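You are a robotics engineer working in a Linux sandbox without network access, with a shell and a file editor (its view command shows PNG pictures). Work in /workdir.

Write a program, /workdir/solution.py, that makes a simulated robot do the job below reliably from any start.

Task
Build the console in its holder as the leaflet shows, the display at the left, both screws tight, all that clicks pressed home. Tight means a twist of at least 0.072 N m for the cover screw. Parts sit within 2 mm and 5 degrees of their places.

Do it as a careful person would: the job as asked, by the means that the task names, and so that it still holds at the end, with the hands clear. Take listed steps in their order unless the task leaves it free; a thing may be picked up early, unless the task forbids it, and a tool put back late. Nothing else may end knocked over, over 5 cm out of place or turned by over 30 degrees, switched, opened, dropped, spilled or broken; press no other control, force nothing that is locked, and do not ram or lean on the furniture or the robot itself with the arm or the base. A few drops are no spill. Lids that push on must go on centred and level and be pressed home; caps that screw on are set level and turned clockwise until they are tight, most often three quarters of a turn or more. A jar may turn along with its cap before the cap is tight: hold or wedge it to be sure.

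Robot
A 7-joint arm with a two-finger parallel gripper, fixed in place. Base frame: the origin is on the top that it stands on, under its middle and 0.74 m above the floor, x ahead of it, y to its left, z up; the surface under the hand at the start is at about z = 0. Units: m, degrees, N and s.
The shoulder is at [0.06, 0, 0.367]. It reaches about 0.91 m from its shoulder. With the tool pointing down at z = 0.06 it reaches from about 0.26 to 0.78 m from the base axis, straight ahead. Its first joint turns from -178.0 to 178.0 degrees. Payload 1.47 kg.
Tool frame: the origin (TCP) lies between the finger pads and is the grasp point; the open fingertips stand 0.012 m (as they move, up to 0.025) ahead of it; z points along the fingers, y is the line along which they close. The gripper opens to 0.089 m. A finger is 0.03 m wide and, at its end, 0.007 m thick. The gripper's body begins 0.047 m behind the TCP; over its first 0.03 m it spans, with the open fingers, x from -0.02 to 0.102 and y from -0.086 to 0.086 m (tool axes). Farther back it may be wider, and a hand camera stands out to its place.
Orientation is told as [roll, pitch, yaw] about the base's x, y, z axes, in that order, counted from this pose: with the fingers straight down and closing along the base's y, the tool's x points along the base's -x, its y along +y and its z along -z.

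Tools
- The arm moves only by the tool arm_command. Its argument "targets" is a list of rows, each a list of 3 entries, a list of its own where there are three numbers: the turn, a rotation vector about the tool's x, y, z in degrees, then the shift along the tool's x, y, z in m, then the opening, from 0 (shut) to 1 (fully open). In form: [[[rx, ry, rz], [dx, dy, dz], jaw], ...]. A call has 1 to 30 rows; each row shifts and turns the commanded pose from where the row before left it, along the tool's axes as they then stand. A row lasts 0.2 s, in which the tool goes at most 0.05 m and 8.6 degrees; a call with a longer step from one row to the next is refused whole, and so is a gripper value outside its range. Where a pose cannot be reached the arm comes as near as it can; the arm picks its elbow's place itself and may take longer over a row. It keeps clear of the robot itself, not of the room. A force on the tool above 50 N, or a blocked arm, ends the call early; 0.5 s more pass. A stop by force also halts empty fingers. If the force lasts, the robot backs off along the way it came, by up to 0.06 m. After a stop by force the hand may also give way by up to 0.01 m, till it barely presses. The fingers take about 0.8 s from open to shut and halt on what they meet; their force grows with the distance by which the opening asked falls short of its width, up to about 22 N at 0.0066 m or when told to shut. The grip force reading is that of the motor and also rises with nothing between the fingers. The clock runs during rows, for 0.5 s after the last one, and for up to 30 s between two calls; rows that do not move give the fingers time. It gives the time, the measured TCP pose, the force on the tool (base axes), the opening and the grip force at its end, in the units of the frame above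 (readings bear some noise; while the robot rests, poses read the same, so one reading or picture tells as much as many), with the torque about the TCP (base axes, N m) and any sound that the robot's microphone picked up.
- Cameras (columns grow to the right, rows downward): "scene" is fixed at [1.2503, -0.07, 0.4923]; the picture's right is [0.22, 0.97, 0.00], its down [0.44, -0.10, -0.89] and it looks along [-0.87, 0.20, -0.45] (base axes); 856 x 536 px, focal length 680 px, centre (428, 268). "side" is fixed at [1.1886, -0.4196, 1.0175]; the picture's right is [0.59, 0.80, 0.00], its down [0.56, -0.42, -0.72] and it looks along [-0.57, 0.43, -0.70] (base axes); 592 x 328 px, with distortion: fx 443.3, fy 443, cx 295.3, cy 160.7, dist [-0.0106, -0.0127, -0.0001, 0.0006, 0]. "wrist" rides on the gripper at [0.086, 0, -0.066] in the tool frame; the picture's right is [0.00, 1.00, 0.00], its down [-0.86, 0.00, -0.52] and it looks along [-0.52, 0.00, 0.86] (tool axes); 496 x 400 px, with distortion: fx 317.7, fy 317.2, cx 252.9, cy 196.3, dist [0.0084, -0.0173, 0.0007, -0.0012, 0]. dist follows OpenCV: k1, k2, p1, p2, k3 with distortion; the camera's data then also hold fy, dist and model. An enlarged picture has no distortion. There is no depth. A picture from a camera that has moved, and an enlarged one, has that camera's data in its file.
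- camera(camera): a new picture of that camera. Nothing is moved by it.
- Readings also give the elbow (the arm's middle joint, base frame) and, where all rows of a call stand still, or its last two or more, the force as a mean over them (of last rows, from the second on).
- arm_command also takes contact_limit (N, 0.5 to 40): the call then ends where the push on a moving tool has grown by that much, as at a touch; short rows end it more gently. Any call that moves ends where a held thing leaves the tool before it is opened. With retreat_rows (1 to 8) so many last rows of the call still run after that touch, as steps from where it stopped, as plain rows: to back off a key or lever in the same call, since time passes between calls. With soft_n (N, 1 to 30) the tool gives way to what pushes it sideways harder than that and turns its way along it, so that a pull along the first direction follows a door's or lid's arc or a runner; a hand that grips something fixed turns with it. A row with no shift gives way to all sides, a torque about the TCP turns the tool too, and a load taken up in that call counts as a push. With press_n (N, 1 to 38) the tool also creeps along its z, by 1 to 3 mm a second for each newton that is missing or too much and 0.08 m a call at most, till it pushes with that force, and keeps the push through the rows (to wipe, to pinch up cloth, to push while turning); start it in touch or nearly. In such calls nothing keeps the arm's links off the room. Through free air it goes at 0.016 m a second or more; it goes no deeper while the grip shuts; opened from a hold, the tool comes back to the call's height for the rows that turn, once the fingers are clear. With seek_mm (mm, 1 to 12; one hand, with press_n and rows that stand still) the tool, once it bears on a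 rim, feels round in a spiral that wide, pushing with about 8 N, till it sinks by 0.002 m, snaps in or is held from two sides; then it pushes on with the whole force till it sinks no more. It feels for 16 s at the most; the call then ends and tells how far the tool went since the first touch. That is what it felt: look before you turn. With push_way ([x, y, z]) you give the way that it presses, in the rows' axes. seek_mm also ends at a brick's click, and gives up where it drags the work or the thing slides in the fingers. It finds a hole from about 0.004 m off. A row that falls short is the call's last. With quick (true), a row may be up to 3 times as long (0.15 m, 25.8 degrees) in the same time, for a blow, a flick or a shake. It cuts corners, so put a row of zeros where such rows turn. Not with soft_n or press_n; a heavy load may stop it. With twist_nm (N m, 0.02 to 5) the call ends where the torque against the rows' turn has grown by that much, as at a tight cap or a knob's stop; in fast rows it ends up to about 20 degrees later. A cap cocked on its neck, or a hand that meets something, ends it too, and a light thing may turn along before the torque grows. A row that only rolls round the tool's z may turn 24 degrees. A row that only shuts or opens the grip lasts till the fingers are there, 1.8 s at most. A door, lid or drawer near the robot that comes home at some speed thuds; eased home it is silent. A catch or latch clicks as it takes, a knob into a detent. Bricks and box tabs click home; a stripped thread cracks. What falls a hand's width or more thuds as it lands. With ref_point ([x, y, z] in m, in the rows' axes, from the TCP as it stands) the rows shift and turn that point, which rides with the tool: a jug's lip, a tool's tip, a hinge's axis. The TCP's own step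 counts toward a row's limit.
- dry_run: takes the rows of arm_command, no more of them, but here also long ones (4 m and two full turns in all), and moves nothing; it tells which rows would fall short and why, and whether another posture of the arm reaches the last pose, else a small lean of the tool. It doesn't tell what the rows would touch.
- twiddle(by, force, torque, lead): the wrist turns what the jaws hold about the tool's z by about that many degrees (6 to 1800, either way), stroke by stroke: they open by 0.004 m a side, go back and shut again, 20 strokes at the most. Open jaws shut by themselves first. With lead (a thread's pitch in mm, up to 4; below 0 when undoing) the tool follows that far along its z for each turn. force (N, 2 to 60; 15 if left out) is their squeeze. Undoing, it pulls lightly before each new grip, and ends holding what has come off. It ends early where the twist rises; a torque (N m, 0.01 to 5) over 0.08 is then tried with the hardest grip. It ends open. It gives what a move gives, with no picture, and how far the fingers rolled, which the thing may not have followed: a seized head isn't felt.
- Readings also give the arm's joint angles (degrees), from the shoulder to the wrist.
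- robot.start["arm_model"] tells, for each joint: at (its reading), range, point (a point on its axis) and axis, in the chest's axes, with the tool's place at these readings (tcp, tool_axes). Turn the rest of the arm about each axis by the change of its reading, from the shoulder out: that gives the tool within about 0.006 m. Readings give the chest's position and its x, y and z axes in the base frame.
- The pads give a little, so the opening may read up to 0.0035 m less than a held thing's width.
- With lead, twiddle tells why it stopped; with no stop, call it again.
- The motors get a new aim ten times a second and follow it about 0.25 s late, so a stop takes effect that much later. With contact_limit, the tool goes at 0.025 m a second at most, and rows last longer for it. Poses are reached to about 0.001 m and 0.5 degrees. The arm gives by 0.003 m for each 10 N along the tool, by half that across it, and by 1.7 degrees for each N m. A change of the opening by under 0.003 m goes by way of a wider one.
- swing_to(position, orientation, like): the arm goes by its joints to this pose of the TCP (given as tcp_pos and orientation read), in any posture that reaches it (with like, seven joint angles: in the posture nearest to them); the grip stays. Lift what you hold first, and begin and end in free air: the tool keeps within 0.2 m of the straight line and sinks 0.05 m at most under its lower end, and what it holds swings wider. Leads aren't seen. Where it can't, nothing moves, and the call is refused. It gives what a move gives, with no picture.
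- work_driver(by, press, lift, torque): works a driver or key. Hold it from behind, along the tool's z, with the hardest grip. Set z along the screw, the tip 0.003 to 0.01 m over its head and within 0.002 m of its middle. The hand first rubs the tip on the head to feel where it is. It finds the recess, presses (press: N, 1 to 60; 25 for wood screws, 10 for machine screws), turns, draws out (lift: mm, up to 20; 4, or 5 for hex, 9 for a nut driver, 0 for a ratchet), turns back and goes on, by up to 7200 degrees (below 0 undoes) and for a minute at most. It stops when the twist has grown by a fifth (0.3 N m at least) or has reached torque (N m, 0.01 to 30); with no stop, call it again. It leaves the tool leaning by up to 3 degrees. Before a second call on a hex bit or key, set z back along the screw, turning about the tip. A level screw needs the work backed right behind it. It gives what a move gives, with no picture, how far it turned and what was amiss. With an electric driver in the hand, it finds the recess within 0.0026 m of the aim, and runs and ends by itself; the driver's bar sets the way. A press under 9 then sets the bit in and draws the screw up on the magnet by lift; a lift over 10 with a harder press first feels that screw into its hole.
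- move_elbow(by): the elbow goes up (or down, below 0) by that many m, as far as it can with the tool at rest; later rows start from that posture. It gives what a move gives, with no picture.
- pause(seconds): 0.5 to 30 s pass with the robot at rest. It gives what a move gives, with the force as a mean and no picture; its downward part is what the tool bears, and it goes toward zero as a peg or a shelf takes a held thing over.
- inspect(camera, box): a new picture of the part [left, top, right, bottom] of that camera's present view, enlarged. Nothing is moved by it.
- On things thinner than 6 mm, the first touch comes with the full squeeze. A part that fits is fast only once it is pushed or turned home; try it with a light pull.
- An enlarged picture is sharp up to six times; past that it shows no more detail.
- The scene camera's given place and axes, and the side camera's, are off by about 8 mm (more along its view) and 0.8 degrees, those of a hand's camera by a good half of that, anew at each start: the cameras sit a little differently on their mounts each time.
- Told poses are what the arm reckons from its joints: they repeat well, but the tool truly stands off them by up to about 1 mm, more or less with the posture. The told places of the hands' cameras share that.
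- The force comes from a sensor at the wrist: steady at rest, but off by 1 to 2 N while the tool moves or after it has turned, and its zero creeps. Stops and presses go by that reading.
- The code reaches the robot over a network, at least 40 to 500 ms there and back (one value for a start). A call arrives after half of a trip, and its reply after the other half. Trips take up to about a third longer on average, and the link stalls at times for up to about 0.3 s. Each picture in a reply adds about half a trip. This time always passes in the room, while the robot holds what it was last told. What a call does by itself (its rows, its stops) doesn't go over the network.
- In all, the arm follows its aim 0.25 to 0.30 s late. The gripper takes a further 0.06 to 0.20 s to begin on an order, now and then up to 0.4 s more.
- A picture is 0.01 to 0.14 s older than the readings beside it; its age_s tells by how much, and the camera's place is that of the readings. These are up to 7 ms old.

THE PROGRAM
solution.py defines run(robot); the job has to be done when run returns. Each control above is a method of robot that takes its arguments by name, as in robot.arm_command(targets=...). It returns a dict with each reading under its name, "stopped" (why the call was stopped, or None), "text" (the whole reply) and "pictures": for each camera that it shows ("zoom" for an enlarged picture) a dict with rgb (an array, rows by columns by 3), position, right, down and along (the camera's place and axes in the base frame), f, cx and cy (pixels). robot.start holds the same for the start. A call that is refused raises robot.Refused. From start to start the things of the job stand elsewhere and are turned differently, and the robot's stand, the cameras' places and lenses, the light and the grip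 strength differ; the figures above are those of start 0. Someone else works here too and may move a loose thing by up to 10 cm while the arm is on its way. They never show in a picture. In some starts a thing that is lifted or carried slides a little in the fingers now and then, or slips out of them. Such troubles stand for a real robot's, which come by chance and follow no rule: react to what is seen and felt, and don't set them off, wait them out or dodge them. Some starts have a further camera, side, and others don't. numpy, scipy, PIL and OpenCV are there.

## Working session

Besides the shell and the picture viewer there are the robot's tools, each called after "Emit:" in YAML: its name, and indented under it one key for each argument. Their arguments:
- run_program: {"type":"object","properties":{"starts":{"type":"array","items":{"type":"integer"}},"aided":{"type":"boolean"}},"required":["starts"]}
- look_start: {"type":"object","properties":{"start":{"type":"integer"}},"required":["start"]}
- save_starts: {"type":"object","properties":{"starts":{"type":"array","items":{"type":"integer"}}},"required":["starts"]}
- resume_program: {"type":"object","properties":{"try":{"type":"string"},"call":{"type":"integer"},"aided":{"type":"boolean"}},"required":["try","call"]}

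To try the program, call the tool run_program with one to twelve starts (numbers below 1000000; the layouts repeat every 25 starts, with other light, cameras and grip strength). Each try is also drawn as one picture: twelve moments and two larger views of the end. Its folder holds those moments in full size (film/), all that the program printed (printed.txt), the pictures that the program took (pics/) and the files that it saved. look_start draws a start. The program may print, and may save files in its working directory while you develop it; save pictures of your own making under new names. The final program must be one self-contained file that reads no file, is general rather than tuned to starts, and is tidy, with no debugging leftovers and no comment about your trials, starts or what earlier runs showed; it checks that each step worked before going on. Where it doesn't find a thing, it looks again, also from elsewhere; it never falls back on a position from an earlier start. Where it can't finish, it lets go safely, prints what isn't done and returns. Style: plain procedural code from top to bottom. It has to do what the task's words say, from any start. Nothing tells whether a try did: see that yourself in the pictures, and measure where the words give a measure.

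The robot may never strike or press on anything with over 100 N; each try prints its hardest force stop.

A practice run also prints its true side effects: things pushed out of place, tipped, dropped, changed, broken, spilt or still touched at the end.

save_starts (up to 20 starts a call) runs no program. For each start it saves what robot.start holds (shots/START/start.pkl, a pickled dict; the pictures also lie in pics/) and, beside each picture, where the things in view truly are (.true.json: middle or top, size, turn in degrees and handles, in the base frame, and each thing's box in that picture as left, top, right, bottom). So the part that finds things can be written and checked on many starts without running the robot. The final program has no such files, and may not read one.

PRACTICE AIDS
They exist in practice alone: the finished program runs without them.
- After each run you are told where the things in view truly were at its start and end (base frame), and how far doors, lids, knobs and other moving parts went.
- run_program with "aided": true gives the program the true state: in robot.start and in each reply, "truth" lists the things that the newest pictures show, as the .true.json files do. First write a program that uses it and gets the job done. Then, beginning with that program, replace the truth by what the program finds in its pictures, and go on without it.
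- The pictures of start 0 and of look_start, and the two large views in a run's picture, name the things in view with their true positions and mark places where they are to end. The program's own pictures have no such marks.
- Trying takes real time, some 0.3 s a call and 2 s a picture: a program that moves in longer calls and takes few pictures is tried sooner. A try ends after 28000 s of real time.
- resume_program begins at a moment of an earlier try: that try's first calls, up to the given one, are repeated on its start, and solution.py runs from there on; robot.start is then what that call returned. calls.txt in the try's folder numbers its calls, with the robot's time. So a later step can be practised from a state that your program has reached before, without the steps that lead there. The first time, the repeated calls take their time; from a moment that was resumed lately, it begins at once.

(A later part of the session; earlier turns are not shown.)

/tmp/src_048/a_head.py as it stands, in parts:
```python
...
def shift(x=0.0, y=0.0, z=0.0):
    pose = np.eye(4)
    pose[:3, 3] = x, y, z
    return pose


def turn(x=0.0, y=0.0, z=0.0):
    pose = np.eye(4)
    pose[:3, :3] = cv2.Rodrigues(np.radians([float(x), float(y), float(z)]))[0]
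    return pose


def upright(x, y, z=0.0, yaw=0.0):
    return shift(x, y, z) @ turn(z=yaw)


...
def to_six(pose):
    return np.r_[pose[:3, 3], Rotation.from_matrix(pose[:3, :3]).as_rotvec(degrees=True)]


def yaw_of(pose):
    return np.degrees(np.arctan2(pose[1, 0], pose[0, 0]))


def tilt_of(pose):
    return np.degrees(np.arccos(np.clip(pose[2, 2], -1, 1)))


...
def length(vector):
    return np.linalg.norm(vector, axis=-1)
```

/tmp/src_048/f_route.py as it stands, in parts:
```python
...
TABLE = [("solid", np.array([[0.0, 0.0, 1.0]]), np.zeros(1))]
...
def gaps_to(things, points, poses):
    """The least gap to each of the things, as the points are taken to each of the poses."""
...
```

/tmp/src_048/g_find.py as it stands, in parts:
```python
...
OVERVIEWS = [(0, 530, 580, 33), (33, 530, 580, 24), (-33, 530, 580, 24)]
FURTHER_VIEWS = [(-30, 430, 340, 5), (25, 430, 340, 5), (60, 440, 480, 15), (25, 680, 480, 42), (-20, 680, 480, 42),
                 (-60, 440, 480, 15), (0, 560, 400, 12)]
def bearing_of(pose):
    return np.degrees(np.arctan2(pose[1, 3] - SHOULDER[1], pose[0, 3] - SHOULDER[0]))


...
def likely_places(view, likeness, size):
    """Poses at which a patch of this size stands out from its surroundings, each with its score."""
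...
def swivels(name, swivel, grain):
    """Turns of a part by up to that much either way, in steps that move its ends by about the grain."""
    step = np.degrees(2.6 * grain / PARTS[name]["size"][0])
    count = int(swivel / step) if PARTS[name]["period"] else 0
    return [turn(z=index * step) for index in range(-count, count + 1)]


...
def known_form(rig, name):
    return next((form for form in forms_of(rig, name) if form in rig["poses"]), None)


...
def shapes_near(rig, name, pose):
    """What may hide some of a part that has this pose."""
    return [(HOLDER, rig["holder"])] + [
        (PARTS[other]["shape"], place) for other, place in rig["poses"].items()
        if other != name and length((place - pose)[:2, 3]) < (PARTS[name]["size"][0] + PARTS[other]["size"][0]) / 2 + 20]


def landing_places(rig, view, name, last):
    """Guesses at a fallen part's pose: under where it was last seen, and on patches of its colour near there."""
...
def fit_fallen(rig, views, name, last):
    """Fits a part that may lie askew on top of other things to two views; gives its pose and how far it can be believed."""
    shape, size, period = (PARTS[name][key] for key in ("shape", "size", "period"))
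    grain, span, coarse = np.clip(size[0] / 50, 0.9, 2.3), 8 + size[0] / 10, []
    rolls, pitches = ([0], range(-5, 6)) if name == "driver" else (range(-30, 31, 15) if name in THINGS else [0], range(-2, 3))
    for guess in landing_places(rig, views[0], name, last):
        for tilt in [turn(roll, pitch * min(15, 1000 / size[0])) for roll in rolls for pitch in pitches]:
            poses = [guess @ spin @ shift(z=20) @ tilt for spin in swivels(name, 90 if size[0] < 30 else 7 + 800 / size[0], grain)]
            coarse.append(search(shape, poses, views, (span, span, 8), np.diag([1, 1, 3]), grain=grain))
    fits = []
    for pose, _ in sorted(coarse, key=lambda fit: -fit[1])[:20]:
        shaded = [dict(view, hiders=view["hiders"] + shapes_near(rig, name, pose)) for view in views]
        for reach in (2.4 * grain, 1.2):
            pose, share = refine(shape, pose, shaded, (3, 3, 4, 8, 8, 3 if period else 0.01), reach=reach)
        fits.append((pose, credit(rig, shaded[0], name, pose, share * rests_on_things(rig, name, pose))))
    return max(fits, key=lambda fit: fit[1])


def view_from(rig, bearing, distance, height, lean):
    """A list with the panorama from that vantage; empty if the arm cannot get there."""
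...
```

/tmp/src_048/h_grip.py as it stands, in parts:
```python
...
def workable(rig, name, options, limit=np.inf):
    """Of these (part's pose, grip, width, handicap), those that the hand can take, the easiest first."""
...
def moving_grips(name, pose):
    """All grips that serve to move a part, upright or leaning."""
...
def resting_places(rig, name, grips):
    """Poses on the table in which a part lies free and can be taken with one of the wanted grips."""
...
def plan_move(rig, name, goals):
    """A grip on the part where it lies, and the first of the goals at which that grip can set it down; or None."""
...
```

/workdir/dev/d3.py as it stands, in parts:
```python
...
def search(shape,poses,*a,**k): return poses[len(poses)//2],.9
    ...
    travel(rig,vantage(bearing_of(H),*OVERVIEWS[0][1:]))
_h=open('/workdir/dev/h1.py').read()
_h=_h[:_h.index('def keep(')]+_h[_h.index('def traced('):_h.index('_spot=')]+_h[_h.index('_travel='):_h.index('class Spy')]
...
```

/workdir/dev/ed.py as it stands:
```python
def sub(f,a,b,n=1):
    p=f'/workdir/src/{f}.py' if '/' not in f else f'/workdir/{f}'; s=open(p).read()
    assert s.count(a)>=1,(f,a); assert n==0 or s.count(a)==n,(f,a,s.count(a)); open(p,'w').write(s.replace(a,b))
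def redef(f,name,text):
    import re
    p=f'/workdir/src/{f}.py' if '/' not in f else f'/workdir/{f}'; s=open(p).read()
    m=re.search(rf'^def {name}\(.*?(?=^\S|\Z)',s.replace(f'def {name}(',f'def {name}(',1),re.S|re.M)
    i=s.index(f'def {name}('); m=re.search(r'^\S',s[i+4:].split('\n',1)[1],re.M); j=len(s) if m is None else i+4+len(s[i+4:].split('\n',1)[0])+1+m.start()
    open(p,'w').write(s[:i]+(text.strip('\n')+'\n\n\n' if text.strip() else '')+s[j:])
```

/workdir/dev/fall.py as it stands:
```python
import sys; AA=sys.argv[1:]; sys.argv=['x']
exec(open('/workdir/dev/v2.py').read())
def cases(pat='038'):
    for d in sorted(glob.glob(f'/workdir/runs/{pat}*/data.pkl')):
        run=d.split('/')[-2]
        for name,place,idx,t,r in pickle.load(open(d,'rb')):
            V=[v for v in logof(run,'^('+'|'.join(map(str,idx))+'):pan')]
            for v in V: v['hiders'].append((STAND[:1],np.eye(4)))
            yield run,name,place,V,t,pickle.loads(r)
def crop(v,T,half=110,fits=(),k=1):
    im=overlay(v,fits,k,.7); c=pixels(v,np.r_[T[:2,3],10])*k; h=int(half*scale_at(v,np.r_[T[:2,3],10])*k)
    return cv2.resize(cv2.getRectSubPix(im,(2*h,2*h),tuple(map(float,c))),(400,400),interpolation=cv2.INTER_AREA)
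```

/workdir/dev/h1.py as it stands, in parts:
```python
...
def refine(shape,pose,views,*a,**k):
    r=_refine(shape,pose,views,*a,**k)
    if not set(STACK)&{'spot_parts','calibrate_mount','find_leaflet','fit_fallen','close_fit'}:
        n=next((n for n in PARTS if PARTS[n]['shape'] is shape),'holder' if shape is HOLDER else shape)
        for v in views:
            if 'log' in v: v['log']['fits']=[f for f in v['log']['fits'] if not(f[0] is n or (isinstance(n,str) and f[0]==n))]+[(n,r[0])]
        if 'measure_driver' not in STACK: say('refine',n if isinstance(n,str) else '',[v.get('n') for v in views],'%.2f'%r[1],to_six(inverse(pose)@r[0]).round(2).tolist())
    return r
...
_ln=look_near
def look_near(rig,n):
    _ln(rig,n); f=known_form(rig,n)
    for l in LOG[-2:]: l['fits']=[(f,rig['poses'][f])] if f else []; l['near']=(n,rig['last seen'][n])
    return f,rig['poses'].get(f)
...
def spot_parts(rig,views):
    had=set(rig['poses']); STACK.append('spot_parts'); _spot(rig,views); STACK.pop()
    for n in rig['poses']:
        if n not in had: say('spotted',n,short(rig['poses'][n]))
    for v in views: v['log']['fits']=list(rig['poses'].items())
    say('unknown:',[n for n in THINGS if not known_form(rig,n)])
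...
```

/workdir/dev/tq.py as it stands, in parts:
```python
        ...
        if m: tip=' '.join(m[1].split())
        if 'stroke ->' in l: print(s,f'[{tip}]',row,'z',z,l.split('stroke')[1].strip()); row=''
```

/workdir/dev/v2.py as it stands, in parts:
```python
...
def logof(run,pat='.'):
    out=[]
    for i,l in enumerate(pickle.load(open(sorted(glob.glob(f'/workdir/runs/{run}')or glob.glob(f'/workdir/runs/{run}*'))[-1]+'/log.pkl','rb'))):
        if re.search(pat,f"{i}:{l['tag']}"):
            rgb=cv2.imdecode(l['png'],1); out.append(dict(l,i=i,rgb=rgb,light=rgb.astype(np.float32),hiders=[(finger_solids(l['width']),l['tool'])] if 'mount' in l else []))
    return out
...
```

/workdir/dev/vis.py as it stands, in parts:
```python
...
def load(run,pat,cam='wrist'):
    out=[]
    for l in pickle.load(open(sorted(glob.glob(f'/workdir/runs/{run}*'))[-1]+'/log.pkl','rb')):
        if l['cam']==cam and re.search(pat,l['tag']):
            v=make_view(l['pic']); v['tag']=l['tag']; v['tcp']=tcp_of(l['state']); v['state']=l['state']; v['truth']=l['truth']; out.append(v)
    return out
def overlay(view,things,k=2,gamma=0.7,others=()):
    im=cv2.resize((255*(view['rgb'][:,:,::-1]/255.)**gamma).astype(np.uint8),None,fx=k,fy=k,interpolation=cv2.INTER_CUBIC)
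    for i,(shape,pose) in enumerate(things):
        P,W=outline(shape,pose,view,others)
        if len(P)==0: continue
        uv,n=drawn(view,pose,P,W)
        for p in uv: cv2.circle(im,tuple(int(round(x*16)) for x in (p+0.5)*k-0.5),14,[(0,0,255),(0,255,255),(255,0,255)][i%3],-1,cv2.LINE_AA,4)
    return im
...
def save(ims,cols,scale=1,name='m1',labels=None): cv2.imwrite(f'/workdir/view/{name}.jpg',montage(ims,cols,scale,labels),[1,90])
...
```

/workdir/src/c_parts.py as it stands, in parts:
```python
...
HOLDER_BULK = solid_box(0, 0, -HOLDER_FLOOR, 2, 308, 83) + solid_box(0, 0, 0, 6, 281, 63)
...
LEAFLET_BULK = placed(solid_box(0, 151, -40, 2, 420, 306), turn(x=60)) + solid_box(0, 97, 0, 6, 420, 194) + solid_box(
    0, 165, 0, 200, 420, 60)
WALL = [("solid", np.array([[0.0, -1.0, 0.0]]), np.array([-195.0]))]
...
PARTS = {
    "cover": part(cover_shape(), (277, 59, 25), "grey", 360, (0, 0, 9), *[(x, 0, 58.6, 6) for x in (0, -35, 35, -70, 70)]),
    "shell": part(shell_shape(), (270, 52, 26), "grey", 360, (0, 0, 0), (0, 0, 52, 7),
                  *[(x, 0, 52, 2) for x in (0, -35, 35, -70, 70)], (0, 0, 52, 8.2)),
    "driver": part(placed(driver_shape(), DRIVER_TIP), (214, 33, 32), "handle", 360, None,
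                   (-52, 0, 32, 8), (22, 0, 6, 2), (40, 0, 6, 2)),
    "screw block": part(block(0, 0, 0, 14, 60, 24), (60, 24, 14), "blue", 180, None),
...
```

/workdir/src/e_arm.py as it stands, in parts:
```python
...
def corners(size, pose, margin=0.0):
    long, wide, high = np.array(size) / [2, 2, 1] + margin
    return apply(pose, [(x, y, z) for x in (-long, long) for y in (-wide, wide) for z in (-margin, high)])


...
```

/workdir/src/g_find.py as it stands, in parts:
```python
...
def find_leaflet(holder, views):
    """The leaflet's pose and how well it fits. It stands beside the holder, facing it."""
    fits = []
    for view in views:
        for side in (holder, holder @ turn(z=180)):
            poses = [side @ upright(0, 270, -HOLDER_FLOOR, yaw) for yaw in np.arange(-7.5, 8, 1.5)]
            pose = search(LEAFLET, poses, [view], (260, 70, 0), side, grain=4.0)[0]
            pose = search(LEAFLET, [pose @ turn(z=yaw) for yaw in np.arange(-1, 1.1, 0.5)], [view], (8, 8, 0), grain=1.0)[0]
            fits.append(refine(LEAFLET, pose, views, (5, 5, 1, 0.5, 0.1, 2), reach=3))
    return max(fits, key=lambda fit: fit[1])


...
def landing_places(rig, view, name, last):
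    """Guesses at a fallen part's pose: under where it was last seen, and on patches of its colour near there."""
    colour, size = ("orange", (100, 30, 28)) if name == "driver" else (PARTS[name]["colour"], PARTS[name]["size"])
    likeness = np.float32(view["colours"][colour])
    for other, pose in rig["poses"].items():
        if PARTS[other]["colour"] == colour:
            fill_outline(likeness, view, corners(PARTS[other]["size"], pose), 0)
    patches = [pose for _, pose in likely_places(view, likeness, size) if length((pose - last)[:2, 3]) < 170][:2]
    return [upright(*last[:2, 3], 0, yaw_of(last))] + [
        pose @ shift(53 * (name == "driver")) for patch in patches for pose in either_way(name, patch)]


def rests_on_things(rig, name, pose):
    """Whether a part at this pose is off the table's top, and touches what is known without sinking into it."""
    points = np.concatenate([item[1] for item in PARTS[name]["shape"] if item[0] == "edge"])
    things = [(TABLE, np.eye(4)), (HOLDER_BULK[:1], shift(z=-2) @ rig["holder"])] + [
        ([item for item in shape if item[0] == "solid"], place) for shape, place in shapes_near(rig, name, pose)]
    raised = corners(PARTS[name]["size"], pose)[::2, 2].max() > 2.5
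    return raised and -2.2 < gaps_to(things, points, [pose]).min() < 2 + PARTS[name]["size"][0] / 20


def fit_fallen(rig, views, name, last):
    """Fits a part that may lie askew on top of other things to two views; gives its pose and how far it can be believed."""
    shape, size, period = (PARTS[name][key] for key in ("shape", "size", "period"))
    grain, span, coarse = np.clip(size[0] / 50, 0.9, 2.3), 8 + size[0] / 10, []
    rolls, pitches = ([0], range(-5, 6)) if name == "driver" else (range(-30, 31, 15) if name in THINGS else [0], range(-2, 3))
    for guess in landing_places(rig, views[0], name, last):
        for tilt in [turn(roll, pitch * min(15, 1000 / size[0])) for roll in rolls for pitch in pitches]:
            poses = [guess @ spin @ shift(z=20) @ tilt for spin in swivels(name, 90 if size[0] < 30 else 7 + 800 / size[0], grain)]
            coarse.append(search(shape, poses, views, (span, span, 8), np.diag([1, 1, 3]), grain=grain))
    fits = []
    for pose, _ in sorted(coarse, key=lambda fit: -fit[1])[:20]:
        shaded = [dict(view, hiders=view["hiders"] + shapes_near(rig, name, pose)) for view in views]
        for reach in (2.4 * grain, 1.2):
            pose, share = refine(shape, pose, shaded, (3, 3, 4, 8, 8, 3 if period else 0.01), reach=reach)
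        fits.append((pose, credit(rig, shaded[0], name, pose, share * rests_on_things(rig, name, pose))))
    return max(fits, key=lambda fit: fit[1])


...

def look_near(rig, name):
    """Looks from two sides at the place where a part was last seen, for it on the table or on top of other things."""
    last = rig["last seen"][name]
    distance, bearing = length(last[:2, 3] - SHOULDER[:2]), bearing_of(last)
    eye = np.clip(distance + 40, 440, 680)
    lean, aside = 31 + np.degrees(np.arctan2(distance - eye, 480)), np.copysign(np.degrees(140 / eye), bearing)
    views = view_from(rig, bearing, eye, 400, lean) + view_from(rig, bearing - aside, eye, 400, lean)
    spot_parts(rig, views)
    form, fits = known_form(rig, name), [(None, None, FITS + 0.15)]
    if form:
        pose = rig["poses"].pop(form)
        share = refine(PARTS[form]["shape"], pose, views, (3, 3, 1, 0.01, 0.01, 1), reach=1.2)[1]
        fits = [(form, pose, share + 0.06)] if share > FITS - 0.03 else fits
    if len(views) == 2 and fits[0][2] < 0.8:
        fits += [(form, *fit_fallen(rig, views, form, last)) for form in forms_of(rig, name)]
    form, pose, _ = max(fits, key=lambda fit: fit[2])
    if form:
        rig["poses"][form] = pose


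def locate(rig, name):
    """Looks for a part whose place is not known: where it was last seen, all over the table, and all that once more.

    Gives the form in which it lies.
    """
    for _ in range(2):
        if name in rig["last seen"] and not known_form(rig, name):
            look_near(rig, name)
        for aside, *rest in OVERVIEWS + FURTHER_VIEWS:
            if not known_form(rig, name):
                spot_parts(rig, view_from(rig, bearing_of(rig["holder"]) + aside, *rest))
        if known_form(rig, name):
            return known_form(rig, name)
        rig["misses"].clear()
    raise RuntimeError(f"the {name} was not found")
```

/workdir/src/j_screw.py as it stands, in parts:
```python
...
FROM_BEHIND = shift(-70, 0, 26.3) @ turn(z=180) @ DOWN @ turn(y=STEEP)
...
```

View /workdir/view/m1.jpg

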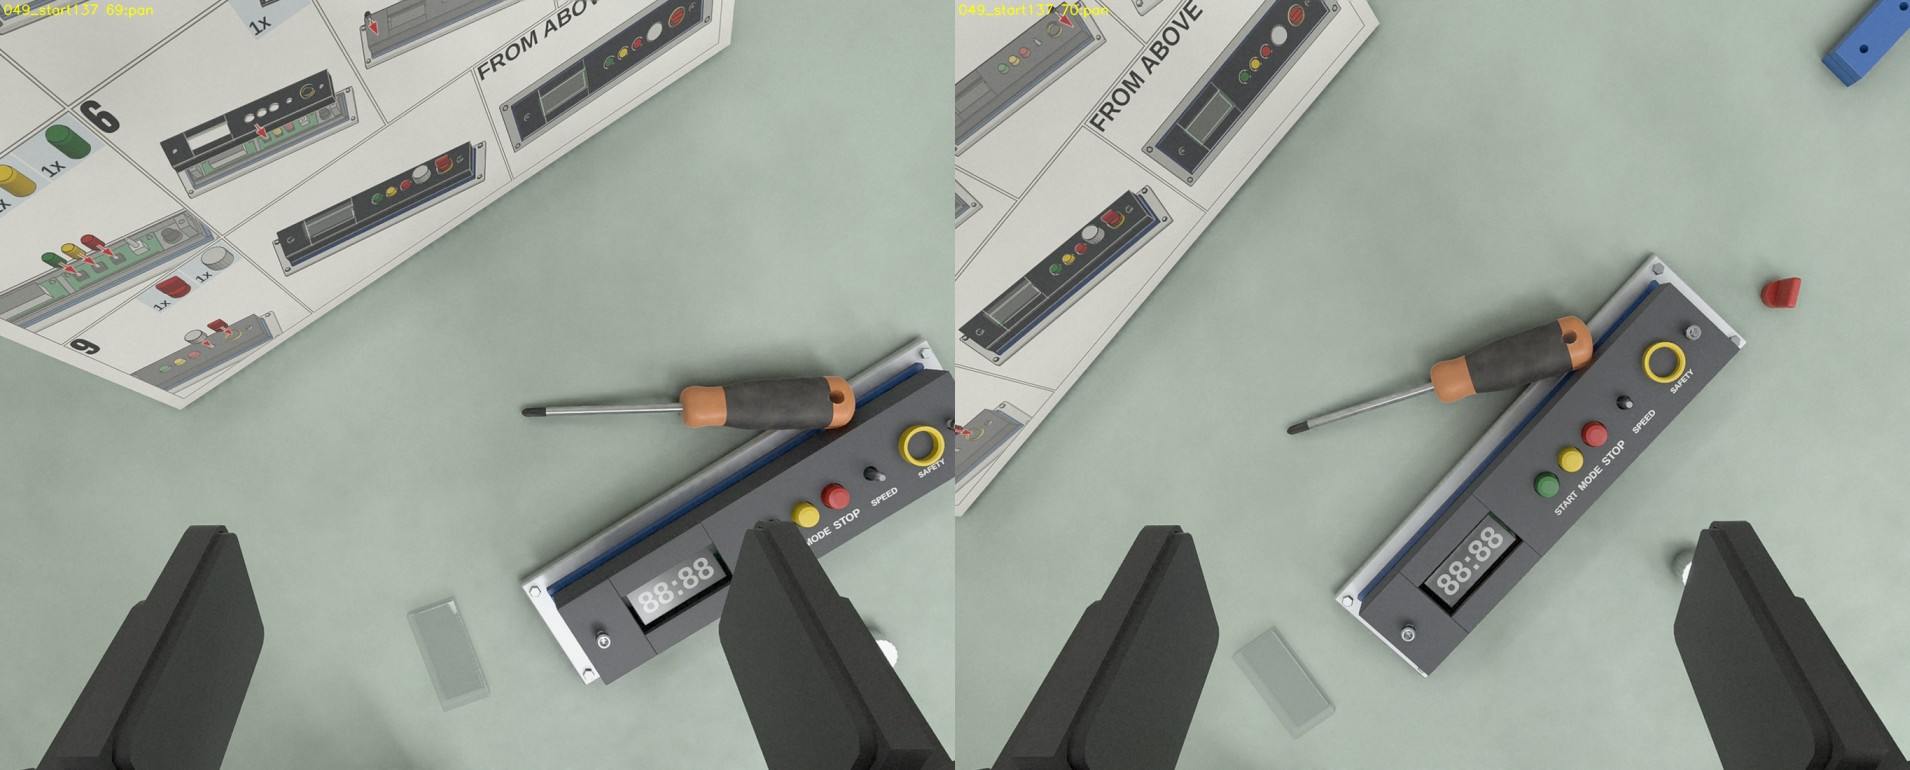

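```bash
cd /workdir && export OMP_NUM_THREADS=1 OPENBLAS_NUM_THREADS=1; cat > /tmp/e5.py <<'EOF'
exec(open('/workdir/dev/ed.py').read())
sub('g_find','''    patches = [pose for _, pose in likely_places(view, likeness, size) if length((pose - last)[:2, 3]) < 170][:2]
''','''    radius = 170 + max(0, last[2, 3] - 80) + 2 * (PARTS[name]["size"][0] - size[0])
    patches = [pose for _, pose in likely_places(view, likeness, size) if length((pose - last)[:2, 3]) < radius][:2]
''')
EOF
python /tmp/e5.py; cat > /tmp/f1.py <<'EOF'
import sys; AA=sys.argv[1:]; sys.argv=['x']
exec(open('/workdir/dev/v2.py').read())
np.set_printoptions(precision=1,suppress=True,linewidth=170)
R=pickle.load(open('runs/049_start137/rigs.pkl','rb'))
_,a,rig,_=pickle.loads(R[max(R)]); print(a)
rig['fixtures']={k:({'wall':WALL,'holder':HOLDER_BULK,'leaflet':LEAFLET_BULK}[k],v[1]) for k,v in rig['fixtures'].items()}
n='driver'; rig['poses'].pop(n); last=upright(314.6,412,280.7,176); rig['last seen'][n]=last
V=logof('049_start137','^(69|70):')
spot_parts(rig,V)
print([(p[:2,3],round(yaw_of(p))) for p in landing_places(rig,V[0],n,last)])
P,s=fit_fallen(rig,V,n,last); print(to_six(P),yaw_of(P),tilt_of(P),s)
rig['poses'][n]=P
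print(len(list(workable(rig,n,moving_grips(n,P)))), plan_move(rig,n,resting_places(rig,n,[(FROM_BEHIND,33,0)])) is not None)
save([overlay(v,[(PARTS[n]['shape'],P)],1)[400:700,400:1300] for v in V],2,1)
EOF
python /tmp/f1.py
```

```text
()
[(array([314.6, 412. ]), 176), (array([416.6, 338.5]), 150), (array([508.4, 285.5]), -30), (array([354.3, 375.4]), 150), (array([446.1, 322.4]), -30)]
[500.4 297.8  33.9   1.1  22.2 -24.3] -25.400319859936953 22.092926365813273 0.4431141558147612
16 True
```

View /workdir/view/m1.jpg

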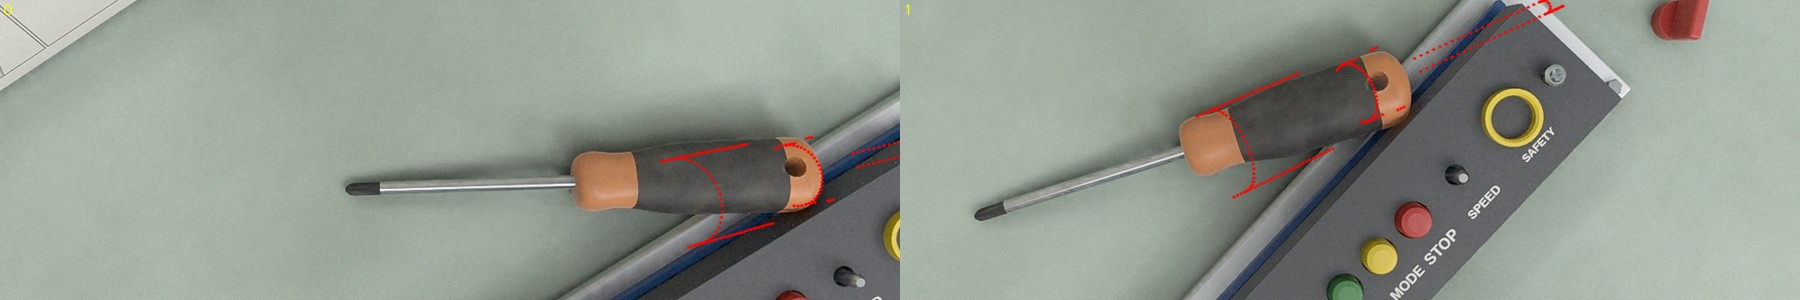

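```bash
cd /workdir && export OMP_NUM_THREADS=1 OPENBLAS_NUM_THREADS=1; python - <<'EOF'
s=open('/tmp/f1.py').read()
s=s.replace("P,s=fit_fallen","""_r=refine; _ro=rests_on_things; L=[0]
def refine(*a,**k): r=_r(*a,**k); L[0]=r[1]; return r
def rests_on_things(rig,name,pose):
    points = np.concatenate([item[1] for item in PARTS[name]["shape"] if item[0] == "edge"])
    things = [(TABLE, np.eye(4)), (HOLDER_BULK[:1], shift(z=-2) @ rig["holder"])] + [([item for item in shape if item[0] == "solid"], place) for shape, place in shapes_near(rig, name, pose)]
    ok=_ro(rig,name,pose); print(pose[:3,3],round(yaw_of(pose)),round(tilt_of(pose),1),'%.2f'%L[0],ok,np.sort(gaps_to(things,points,[pose]))[:3],corners(PARTS[name]['size'],pose)[::2,2]); return ok
P,s=fit_fallen""")
open('/tmp/f2.py','w').write(s)
EOF
python /tmp/f2.py | head -14
```

```text
()
[(array([314.6, 412. ]), 176), (array([416.6, 338.5]), 150), (array([508.4, 285.5]), -30), (array([354.3, 375.4]), 150), (array([446.1, 322.4]), -30)]
[412.3 345.3  -0.4] 147 22.4 0.53 False [-32.1  -0.8   9.2] [-38.1 -41.4  40.6  37.2]
[416.8 341.1  -1.6] 149 3.5 0.63 False [-3.7 -2.3  1. ] [ 3.7  2.3 -5.5 -6.9]
[416.8 342.5  -2.1] 149 2.3 0.48 False [-2.7 -1.5  2.3] [-1.6 -0.3 -3.9 -2.7]
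[415.6 339.3  -1.2] 149 5.5 0.63 False [-3.1 -2.1  1. ] [ 1.8  4.6 -7.  -4.2]
[413.7 345.6  -4.3] 148 16.1 0.49 False [-27.7  -3.7   6.4] [-33.2 -34.3  25.7  24.6]
[415.8 342.3  -1.6] 148 3.6 0.57 False [-4.9 -2.5  1.4] [-5.1 -3.2 -0.1  1.8]
[413.6 340.8   0.5] 148 8.0 0.60 False [-8.3 -4.9 -1. ] [-12.8 -10.   10.9  13.7]
[416.  340.1  -0.8] 151 5.2 0.81 False [-2.3 -1.5  1.3] [ 4.5  1.7 -3.3 -6.1]
[420.1 338.5  -4.3] 151 12.3 0.60 False [-19.    3.4   5. ] [ 17.8  14.8 -23.3 -26.4]
[424.4 339.6  -2.8] 152 18.2 0.48 False [-26.9   7.5  12.6] [ 30.8  28.1 -33.8 -36.4]
[425.4 336.4  -1.2] 151 21.8 0.58 False [-31.1   6.1  14.9] [ 39.   37.7 -40.1 -41.4]
[500.4 297.8  33.9] -25 22.1 0.47 True [-2.1  3.9 11.4] [74.6 72.5 -4.8 -6.9]
```

```bash
cd /workdir && export OMP_NUM_THREADS=1 OPENBLAS_NUM_THREADS=1; cat > /tmp/e6.py <<'EOF'
exec(open('/workdir/dev/ed.py').read())
redef('g_find','rests_on_things','''
def rests_on_things(rig, name, pose):
    """Whether a part at this pose is off the table's top or by the holder, and touches what is known without sinking in."""
    shape, size = PARTS[name]["shape"], PARTS[name]["size"]
    points = np.concatenate([item[1] for item in shape if item[0] == "edge"])
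    things = [(TABLE, np.eye(4)), (HOLDER_BULK[:1], shift(z=-2) @ rig["holder"])] + [
        ([item for item in other if item[0] == "solid"], place) for other, place in shapes_near(rig, name, pose)]
    gaps = gaps_to(things, points, [pose])
    return (corners(size, pose)[::2, 2].max() > 2.5 or gaps[1] < 8) and -2 - size[0] / 100 < gaps.min() < 2 + size[0] / 20
''')
sub('g_find','''def look_near(rig, name):
    """Looks from two sides at the place where a part was last seen, for it on the table or on top of other things."""
    last = rig["last seen"][name]
''','''def look_near(rig, name, last):
    """Looks from two sides round a place where a part may have fallen, for it on the table or on top of other things."""
''')
redef('g_find','locate','''
def locate(rig, name):
    """Looks for a part whose place is not known: where it was last seen, all over the table, at the holder, and all
    that once more. Gives the form in which it lies.
    """
    for _ in range(2):
        if name in rig["last seen"] and not known_form(rig, name):
            look_near(rig, name, rig["last seen"][name])
        for aside, *rest in OVERVIEWS + FURTHER_VIEWS:
            if not known_form(rig, name):
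                spot_parts(rig, view_from(rig, bearing_of(rig["holder"]) + aside, *rest))
        if not known_form(rig, name):
            look_near(rig, name, rig["holder"])
        if known_form(rig, name):
            return known_form(rig, name)
        rig["misses"].clear()
    raise RuntimeError(f"the {name} was not found")
''')
sub('dev/h1.py','''def look_near(rig,n):
    _ln(rig,n); f''','''def look_near(rig,n,last):
    _ln(rig,n,last); f''')
sub('dev/h1.py',"(n,rig['last seen'][n])","(n,last)")
EOF
python /tmp/e6.py; python /tmp/f1.py; for r in 129 127; do echo $r; sed -n '/ tighten_screws/,/tighten_screws ->/p' runs/049_start$r/trace.txt | grep "measure_driver\|stroke ->\|tighten \|!\|take ->\|look_near ->\|fit_fallen" | sed 's/   */ /g; s/measure_driver//; s/^ *[0-9]* [0-9.]* //; s/-> True//; s/stroke ->//' | cut -c1-70 | tr '\n' ';' | sed 's/  */ /g'; echo; done
```

```text
()
[(array([314.6, 412. ]), 176), (array([416.6, 338.5]), 150), (array([508.4, 285.5]), -30), (array([354.3, 375.4]), 150), (array([446.1, 322.4]), -30)]
[416.  340.1  -0.8  -4.4  -5.6 150.7] 150.7488959394936 5.236843253856223 0.80994844
0 False
129
take F[-0.1 0.3 0.3] w5.9;take F[ 0.2 -0.1 0.2] w33.5; [ 71.3 -0.1 157.3]; [ 17.9 -0.3 174.1]; [ -0.6 -0.2 175. ];tighten left screw; [ -0.5 -0.3 175. ]; 0; [ -1.3 -0.6 172.5]; 0.01; [ -1.3 -0.5 172.5]; 0.01; [ -2.9 -0.9 168.3]; 0; [ -3.9 -0.4 163.9]; 0; [ -3.7 -0.4 163.7]; 0; [ -3.6 -0.4 164.1]; 0.01; [ -3.3 -0.3 164.1]; 0.01; [ -3.1 -0.3 164.1]; 0.17;tighten ;tighten right screw; [ -2.6 -0.2 162.3]; 0; [ -2. -0.2 162.1]; 0.01; [ -2. -0.2 162.1]; 0; [ -1.9 -0.2 162.1]; 0.01; [ -1.9 -0.2 162.3]; 0; [ -6.3 -0. 157.3];tighten -> False;!REFUSED swing_to it found no way there; nothing moved; [ -0.1 -0.1 159. ];take F[-0.4 0.1 0.1] w33.5;!REFUSED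 swing_to it found no way there; nothing moved; [ 71.5 0.6 157.5]; [ 15.3 -2. 174.9]; [ 1.3 -2.1 175.3];tighten right screw; [ 1.6 -2.2 174.3]; 0.01; [ 1.3 -2. 174.3]; 0.01; [ 0.9 -1.7 174.3]; 0.01; [ 0.1 -1.6 174.1]; 0.18;tighten ;!STOP swing_to the held thing left the tool; the commanded pose is now;!heard: thud;!travel failed -823 [70.0, 39.8, -5.4, 97.1, -40.1, 82.7, 142.8] <397.;look_near -> (driver <381.8 289.9 -0.0 y-3.4 t0.0>);take F[-0.1 -0.3 -0.1] w5.9;
127
take F[-0.5 0.1 1. ] w6.1;take F[-0.2 -0.4 -0.2] w33.6; [ 71.6 -0.9 157.1]; [ 15.1 -2.6 175. ]; [ 2.7 -1.6 175.5];tighten left screw;!STOP swing_to the held thing left the tool; the commanded pose is now;!travel failed -459 [43.3, -7.1, 3.8, 134.9, -2.2, 58.3, -101.0] <326.;tighten -> False;fit_fallen ( ) driver <333.9 260.0 186.7 y-162.2 t83.8> -> (<382.2 281;look_near -> (None None);fit_fallen ( ) driver <333.9 260.0 186.7 y-162.2 t83.8> -> (<389.7 280;look_near -> (driver <389.7 280.2 38.0 y94.5 t3.4>);take F[-0.4 -0.1 -0.2] w29.6;take F[-0. -0.2 0.3] w30.0; [ 71.1 -2.2 157.1]; [ 18.8 -0.4 174. ]; [ -1.2 -0.5 174.6];tighten left screw; [ -1. -0.6 173.6]; 0; [ -0.6 -0.4 173.6]; 0; [ -0.3 -0.3 173.4]; 0; [ -0.1 -0.2 172.6]; 0.01; [ -0. -0.2 172.4]; 0.01; [ -3.5 -0. 168.3]; 0.02; [ -2.7 -0.1 169. ]; 0; [ -2.5 -0.1 169. ]; 0; [ -1.7 -0. 168.4]; 0.14;tighten ;tighten right screw; [ -3.3 -0.1 163.9]; 0.02; [ -4.3 -0. 158.7]; 0; [ -3.9 -0.1 158.9]; -0.01; [ -3.2 -0.2 158.9]; 0.01; [ -2.6 -0.2 159.1]; 0; [ -5. -0.1 156.3];tighten -> False; [ -5.2 -0. 156.5];take F[-0.1 -0.6 0.3] w29.6;!travel failed -941 [111.3, 50.3, -5.8, 93.7, -36.1, 82.5, 151.1] <80.;!STOP swing_to the held thing left the tool; the commanded pose is now;fit_fallen ( ) driver <144.1 432.0 69.8 y-24.9 t0.1> -> (<148.7 438.2 ;look_near -> (driver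 <140.2 434.1 -0.0 y-27.0 t0.0>);take F[-0.3 -0.6 0.3] w30.0;!REFUSED swing_to it found no way there; nothing moved;!STOP arm_command stopped in row 14: the held thing left the tool; the;!travel failed -980 [101.5, 33.8, 9.2, 102.2, -42.2, 86.3, 85.6] <55.3;fit_fallen ( ) driver <117.9 451.9 146.2 y11.2 t51.3> -> (<128.3 404.1;look_near -> (driver <128.2 405.1 -0.0 y8.8 t0.0>);take F[-0.4 -0.5 0.1] w30.0;take F[-0.5 -0.2 0.7] w30.0; [ 71.2 1.8 157.1]; [ 17.9 1.1 173.7]; [ 0.4 0.9 174. ];tighten right screw; [ 0.5 0.6 173.8]; -0.01; [ 0.2 0.3 173.4]; 0; [ -0.2 0.1 173.2]; 0; [ -0.2 -0.1 173.2]; 0.2;tighten ; [ -0.4 -0.2 173.2];take F[-0. 0. -0.2] w6.1;
```

```bash
cd /workdir && export OMP_NUM_THREADS=1 OPENBLAS_NUM_THREADS=1; cat > /tmp/e7.py <<'EOF'
exec(open('/workdir/dev/ed.py').read())
sub('g_find','''    fits = []
    for pose, _ in sorted(coarse''','''    fits, spread = [], (3, 3, 4, 0.01 if name == "driver" else 8, 8, 3 if period else 0.01)
    for pose, _ in sorted(coarse''')
sub('g_find','(3, 3, 4, 8, 8, 3 if period else 0.01), reach=reach)','spread, reach=reach)')
sub('c_parts','(22, 0, 6, 2), (40, 0, 6, 2))','(22, 0, 6, 2), (40, 0, 6, 2), (20, 0, 6, 5))')
EOF
python /tmp/e7.py; sed -i 's/^P,s=fit_fallen.*/&/' /tmp/f2.py; python /tmp/f2.py | sort -k7 -r | grep -v "0\.[0-5][0-9] " | head -14; grep -n "panorama\|fit_fallen" runs/049_start127/trace.txt | sed 's/   */ /g' | sed -n '9,30p' | cut -c1-140 | grep -B2 "fit_fallen.*driver"
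```

```text
[416.3 340.6  -1.2] 149 2.3 0.63 True [-3.  -1.8  1.5] [ 3.1  3.1 -5.5 -5.5]
[416.  340.   -1.1] 150 2.3 0.67 True [-2.8 -1.8  1.5] [ 3.2  3.1 -5.3 -5.3]
[415.9 341.7  -0.3] 150 0.0 0.61 True [-2.7  0.2  1.8] [-0.3 -0.3 -0.3 -0.3]
[415.8 341.2   0.3] 149 0.6 0.61 True [-2.6  0.9  1. ] [ 1.4  1.4 -0.8 -0.8]
[415.5 339.3  -0.7] 150 2.1 0.84 True [-2.2 -1.6  1.6] [ 3.2  3.2 -4.6 -4.6]
[419.5 337.7  -4.1] 150 10.9 0.61 False [-18.5   3.4   5. ] [ 16.1  16.1 -24.3 -24.3]
[415.5 339.3  -0.7  -2.7   0.8 150.4] 150.39257537929504 2.096091895033251 0.8424821
[(array([314.6, 412. ]), 176), (array([416.6, 338.5]), 150), (array([508.4, 285.5]), -30), (array([354.3, 375.4]), 150), (array([446.1, 322.4]), -30)]
19 True
()
458: 475 489.3 panorama 91
460: 487 493.0 panorama 92
462: 487 493.0 fit_fallen ( ) driver <333.9 260.0 186.7 y-162.2 t83.8> -> (<382.2 281.5 24.7 y176.6 t14.3> 0.419)
--
496: 619 561.3 panorama 103
498: 631 565.0 panorama 104
500: 631 565.0 fit_fallen ( ) driver <333.9 260.0 186.7 y-162.2 t83.8> -> (<389.7 280.2 38.0 y94.5 t3.4> 0.757)
737: 957 1088.6 panorama 167
739: 969 1092.5 panorama 168
743: 969 1092.5 fit_fallen ( ) driver <144.1 432.0 69.8 y-24.9 t0.1> -> (<148.7 438.2 32.8 y-23.8 t23.3> 0.548)
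```

```bash
cd /workdir && export OMP_NUM_THREADS=1 OPENBLAS_NUM_THREADS=1; ls dev; cat dev/d5.py | head -40; ls -d runs/0[34]* | wc -l; df -h /workdir | tail -1
```

```text
d1.py
d2.py
d3.py
d4.py
d5.py
d6.py
d7.py
d8.py
drops.py
e1.py
e2.py
e3.py
e4.py
ed.py
fall.py
h0.py
h1.py
lay.py
lib0.py
mk.py
montage.py
p1.py
p2.py
p2a.py
p2b.py
p2c.py
p3.py
pairs.py
pm.py
showlog.py
st.py
state.py
survey_only.py
t1.py
t10.py
t11.py
t12.py
t13.py
t2.py
t3.py
t4.py
t5.py
t6.py
t7.py
t8.py
t9.py
top.py
tq.py
v2.py
v3.py
v4.py
vis.py
"""look_near again on the logged pictures"""
exec(open('/workdir/dev/fall.py').read())
ims=[];lab=[]; _ff=fit_fallen; OUT=[]
def fit_fallen(rig,V,n,l):
    r=_ff(rig,V,n,l); OUT.append('%.2f'%r[1]); return r
S=lambda f,P:'%s <%.0f %.0f %.0f y%.0f t%.0f>'%(f[:9],*P[:3,3],yaw_of(P),tilt_of(P)) if f else 'None'
for d in sorted(glob.glob(f'/workdir/runs/{AA[0]}*')):
    run=d.split('/')[-1]; R=pickle.load(open(d+'/rigs.pkl','rb')); R={pickle.loads(v)[1][0]:v for k,v in R.items() if k>0 and pickle.loads(v)[1]}
    L=[v for v in pickle.load(open(d+'/log.pkl','rb')) if 'near' in v]; seen=set()
    for a,b in zip(L[::2],L[1::2]):
        name,last=a['near']
        if name in seen or not re.search(AA[1],name): continue
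        seen.add(name); V=[]
        for l in(a,b):
            rgb=cv2.imdecode(l['png'],1); V.append(dict(l,rgb=rgb,light=rgb.astype(np.float32),hiders=[(finger_solids(l['width']),l['tool']),(STAND[:1],np.eye(4))]))
        r=pickle.loads(R.get(name) or R['window'])[2]; r['first seen']={}; r['last seen'][name]=last; r['poses'].pop(name,None); Q=list(V); view_from=lambda *a:[Q.pop(0)]
        r['fixtures']['wall']=(WALL,r['fixtures']['wall'][1]); OUT.clear()
        look_near(r,name); f=known_form(r,name); P=r['poses'].get(f); old=a['fits'][0] if a['fits'] else (None,None)
        if OUT:
            print(run[9:],name,OUT,S(f,P),'| was',S(*old) if S(*old)!=S(f,P) else 'same',flush=True)
            ims.append(crop(V[0],P if f else last,(20 if f else 90)+PARTS[name]['size'][0]*.5,[(PARTS[f]['shape'],P)] if f else [],3)); lab.append(run[9:]+' '+str(f or 'no '+name))
save(ims,7,.56,labels=lab)
92
/dev/vda        252G   11G   71G  14% /
```

```bash
cd /workdir && export OMP_NUM_THREADS=1 OPENBLAS_NUM_THREADS=1; sed -i 's/look_near(r,name); f=/r["poses"].pop("toppled "+name,None); look_near(r,name,last); f=/' dev/d5.py; head -3 dev/fall.py; cp src/g_find.py /tmp/g_find_a.py
(timeout 550 python dev/d5.py '04[1489]' . > /tmp/o0 2>&1 &) ; sleep 8
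cat > /tmp/e8.py <<'EOF'
exec(open('/workdir/dev/ed.py').read())
sub('g_find','''        for reach in (2.4 * grain, 1.2):
''','''        finer = [pose @ spin @ turn(y=way * pitch_step / 3) for way in (0, -1, 1) for spin in swivels(name, 300 / size[0], grain / 3)]
        pose = search(shape, finer, shaded, (3, 3, 3), np.diag([1, 1, 2]), grain=max(0.7, grain / 3))[0]
        for reach in (2.4, 1.2):
''')
sub('g_find','''turn(roll, pitch * min(15, 1000 / size[0]))''','''turn(roll, pitch * pitch_step)''')
sub('g_find','''    grain, span, coarse = np.clip(size[0] / 50, 0.9, 2.3), 8 + size[0] / 10, []''','''    grain, span, pitch_step, coarse = np.clip(size[0] / 50, 0.9, 2.3), 8 + size[0] / 10, min(15, 1000 / size[0]), []''')
EOF
python /tmp/e8.py; timeout 550 python dev/d5.py '04[1489]' . > /tmp/o1 2>&1; cat /tmp/o0; echo; cat /tmp/o1
```

```text
import sys; AA=sys.argv[1:]; sys.argv=['x']
exec(open('/workdir/dev/v2.py').read())
def cases(pat='038'):
102 display board ['0.87'] display b <352 251 14 y0 t0> | was display b <352 251 15 y0 t1>
102 left screw ['0.00', '0.69'] None | was same
100 driver ['0.56'] driver <597 -148 -0 y53 t0> | was same
100 window ['0.00'] window <67 274 -0 y97 t0> | was same
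111 right screw ['0.00', '0.42'] toppled r <411 7 0 y60 t0> | was same
Traceback (most recent call last):
  File "/workdir/dev/d5.py", line 16, in <module>
    r=pickle.loads(R.get(name) or R['window'])[2]; r['first seen']={}; r['last seen'][name]=last; r['poses'].pop(name,None); Q=list(V); view_from=lambda *a:[Q.pop(0)]
                                  ~^^^^^^^^^^
KeyError: 'window'

102 display board ['0.87'] display b <352 251 14 y0 t0> | was display b <352 251 15 y0 t1>
102 left screw ['0.00', '0.63'] None | was same
100 driver ['0.56'] driver <597 -148 -0 y53 t0> | was same
100 window ['0.53'] window <67 274 -0 y97 t0> | was same
111 right screw ['0.00', '0.61'] toppled r <411 7 0 y60 t0> | was same
Traceback (most recent call last):
  File "/workdir/dev/d5.py", line 16, in <module>
    r=pickle.loads(R.get(name) or R['window'])[2]; r['first seen']={}; r['last seen'][name]=last; r['poses'].pop(name,None); Q=list(V); view_from=lambda *a:[Q.pop(0)]
                                  ~^^^^^^^^^^
KeyError: 'window'
```

```bash
cd /workdir && export OMP_NUM_THREADS=1 OPENBLAS_NUM_THREADS=1; python - <<'EOF'
s=open('/workdir/dev/d5.py').read()
s=s.replace("R={pickle.loads(v)[1][0]:v for k,v in R.items() if k>0 and pickle.loads(v)[1]}","R={(pickle.loads(v)[1] or ['driver'])[0]:v for k,v in R.items() if k>0 and pickle.loads(v)[0]!='tighten'}")
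s=s.replace("ims=[];lab=[]; _ff","if AA[2:]: exec(open(AA[2]).read())\nims=[];lab=[]; _ff").replace("save(ims,7,.56,labels=lab)","if not AA[2:]: save(ims,7,.56,labels=lab)")
open('/workdir/dev/d5.py','w').write(s)
EOF
ls -d runs/03[89]* runs/04[0]* | tr '\n' ' '; (timeout 570 python dev/d5.py '0[34][89]' . /tmp/g_find_a.py > /tmp/o0 2>&1 &) ; timeout 570 python dev/d5.py '0[34][89]' . > /tmp/o1 2>&1; paste -d'\n' <(sed 's/|.*//' /tmp/o0) <(sed 's/^[^[]*/      /' /tmp/o1) | paste - - | sed 's/  */ /g'
```

```text
runs/038_start11 runs/038_start24 runs/038_start9 runs/039_start75 runs/039_start76 runs/039_start85 runs/039_start87 runs/039_start89 runs/039_start90 runs/039_start97 runs/039_start99 runs/040_start11 runs/040_start13 runs/040_start2 runs/040_start3 runs/040_start6 runs/040_start9 111 right screw ['0.00', '0.42'] toppled r <411 7 0 y60 t0> 	 ['0.00', '0.61'] toppled r <411 7 0 y60 t0> | was same
123 driver ['0.58'] driver <537 -323 -0 y-123 t0> 	 ['0.63'] driver <537 -323 -0 y-123 t0> | was same
127 driver ['0.46'] None 	 ['0.44'] None | was same
127 window ['0.46'] None 	 ['0.47'] None | was same
137 driver ['0.84'] driver <415 339 -1 y150 t2> 	 ['0.85'] driver <415 340 0 y150 t1> | was None
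```

```bash
cd /workdir && export OMP_NUM_THREADS=1 OPENBLAS_NUM_THREADS=1; sed -n '/fit_part  window/,/take ->.*w3/p' runs/049_start127/trace.txt >/dev/null; sed -n '/^1302/,/^136/p' runs/049_start127/trace.txt | grep "panorama\|spotted\|fit_fallen\|look_near\|refine" | sed 's/   */ /g' | cut -c1-150 | head; cat > /tmp/f3.py <<'EOF'
import sys; AA=sys.argv[1:]; sys.argv=['x']
exec(open('/workdir/dev/v2.py').read())
np.set_printoptions(precision=1,suppress=True,linewidth=170)
R=pickle.load(open('runs/049_start127/rigs.pkl','rb')); ims=[]
for ids in('91|92','103|104'):
    rig=[pickle.loads(R[k]) for k in R if k>0 and pickle.loads(R[k])[0]=='tighten_screws'][0][2]
    rig['fixtures']={k:({'wall':WALL,'holder':HOLDER_BULK,'leaflet':LEAFLET_BULK}[k],v[1]) for k,v in rig['fixtures'].items()}
    n='driver'; rig['poses'].pop(n); last=upright(333.9,260,186.7,-162); rig['last seen'][n]=last
    V=logof('049_start127',f'^({ids}):')
    spot_parts(rig,V)
    print([(p[:2,3],round(yaw_of(p))) for p in landing_places(rig,V[0],n,last)])
    P,s=fit_fallen(rig,V,n,last); print(to_six(P),yaw_of(P),tilt_of(P),s)
    ims+=[overlay(V[0],[(PARTS[n]['shape'],P)],1)]
save(ims,2,.5)
EOF
python /tmp/f3.py
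```

```text
1302 1497.9 look_near window
1315 1502.4 panorama 218
1327 1506.2 panorama 219
1327 1506.2 spotted window <-34.8 285.5 -0.0 y79.3 t0.0>
1327 1506.2 refine window [218, 219] 0.67 [0.54, 0.09, 1.66, -0.0, 0.0, -0.1]
1327 1506.2 fit_fallen ( ) window <-5.5 279.0 70.2 y55.3 t0.0> -> (<-34.6 285.6 1.9 y79.3 t2.5> 0.677)
1327 1506.2 look_near -> (window <-34.8 285.5 -0.0 y79.3 t0.0>)
1337 1528.1 refine window [222] 0.69 [0.02, -0.19, 0.0, -0.0, 0.2, 0.26]
1341 1534.2 refine window [223] 0.72 [0.03, -0.0, 0.04, 0.03, 0.37, -0.09]
1341 1534.2 refine window [223] 0.72 [0.35, -0.06, 0.39, -0.18, 0.01, 0.65]
[(array([333.9, 260. ]), -162), (array([477.3, 259.7]), 0), (array([371.3, 259.7]), 180), (array([392. , 340.4]), 90), (array([392. , 234.4]), -90)]
[445.8 274.3  45.8  -0.2   4.8   3.7] 3.664946936072161 4.7745755449227225 0.43686455
[(array([333.9, 260. ]), -162), (array([392.3, 294.8]), 90), (array([392.3, 188.8]), -90), (array([475.3, 260.3]), 0), (array([369.3, 260.3]), 180)]
[388.7 280.   37.9   1.1  -0.9  93.9] 93.94587101779318 1.2353606130191581 0.68407226
```

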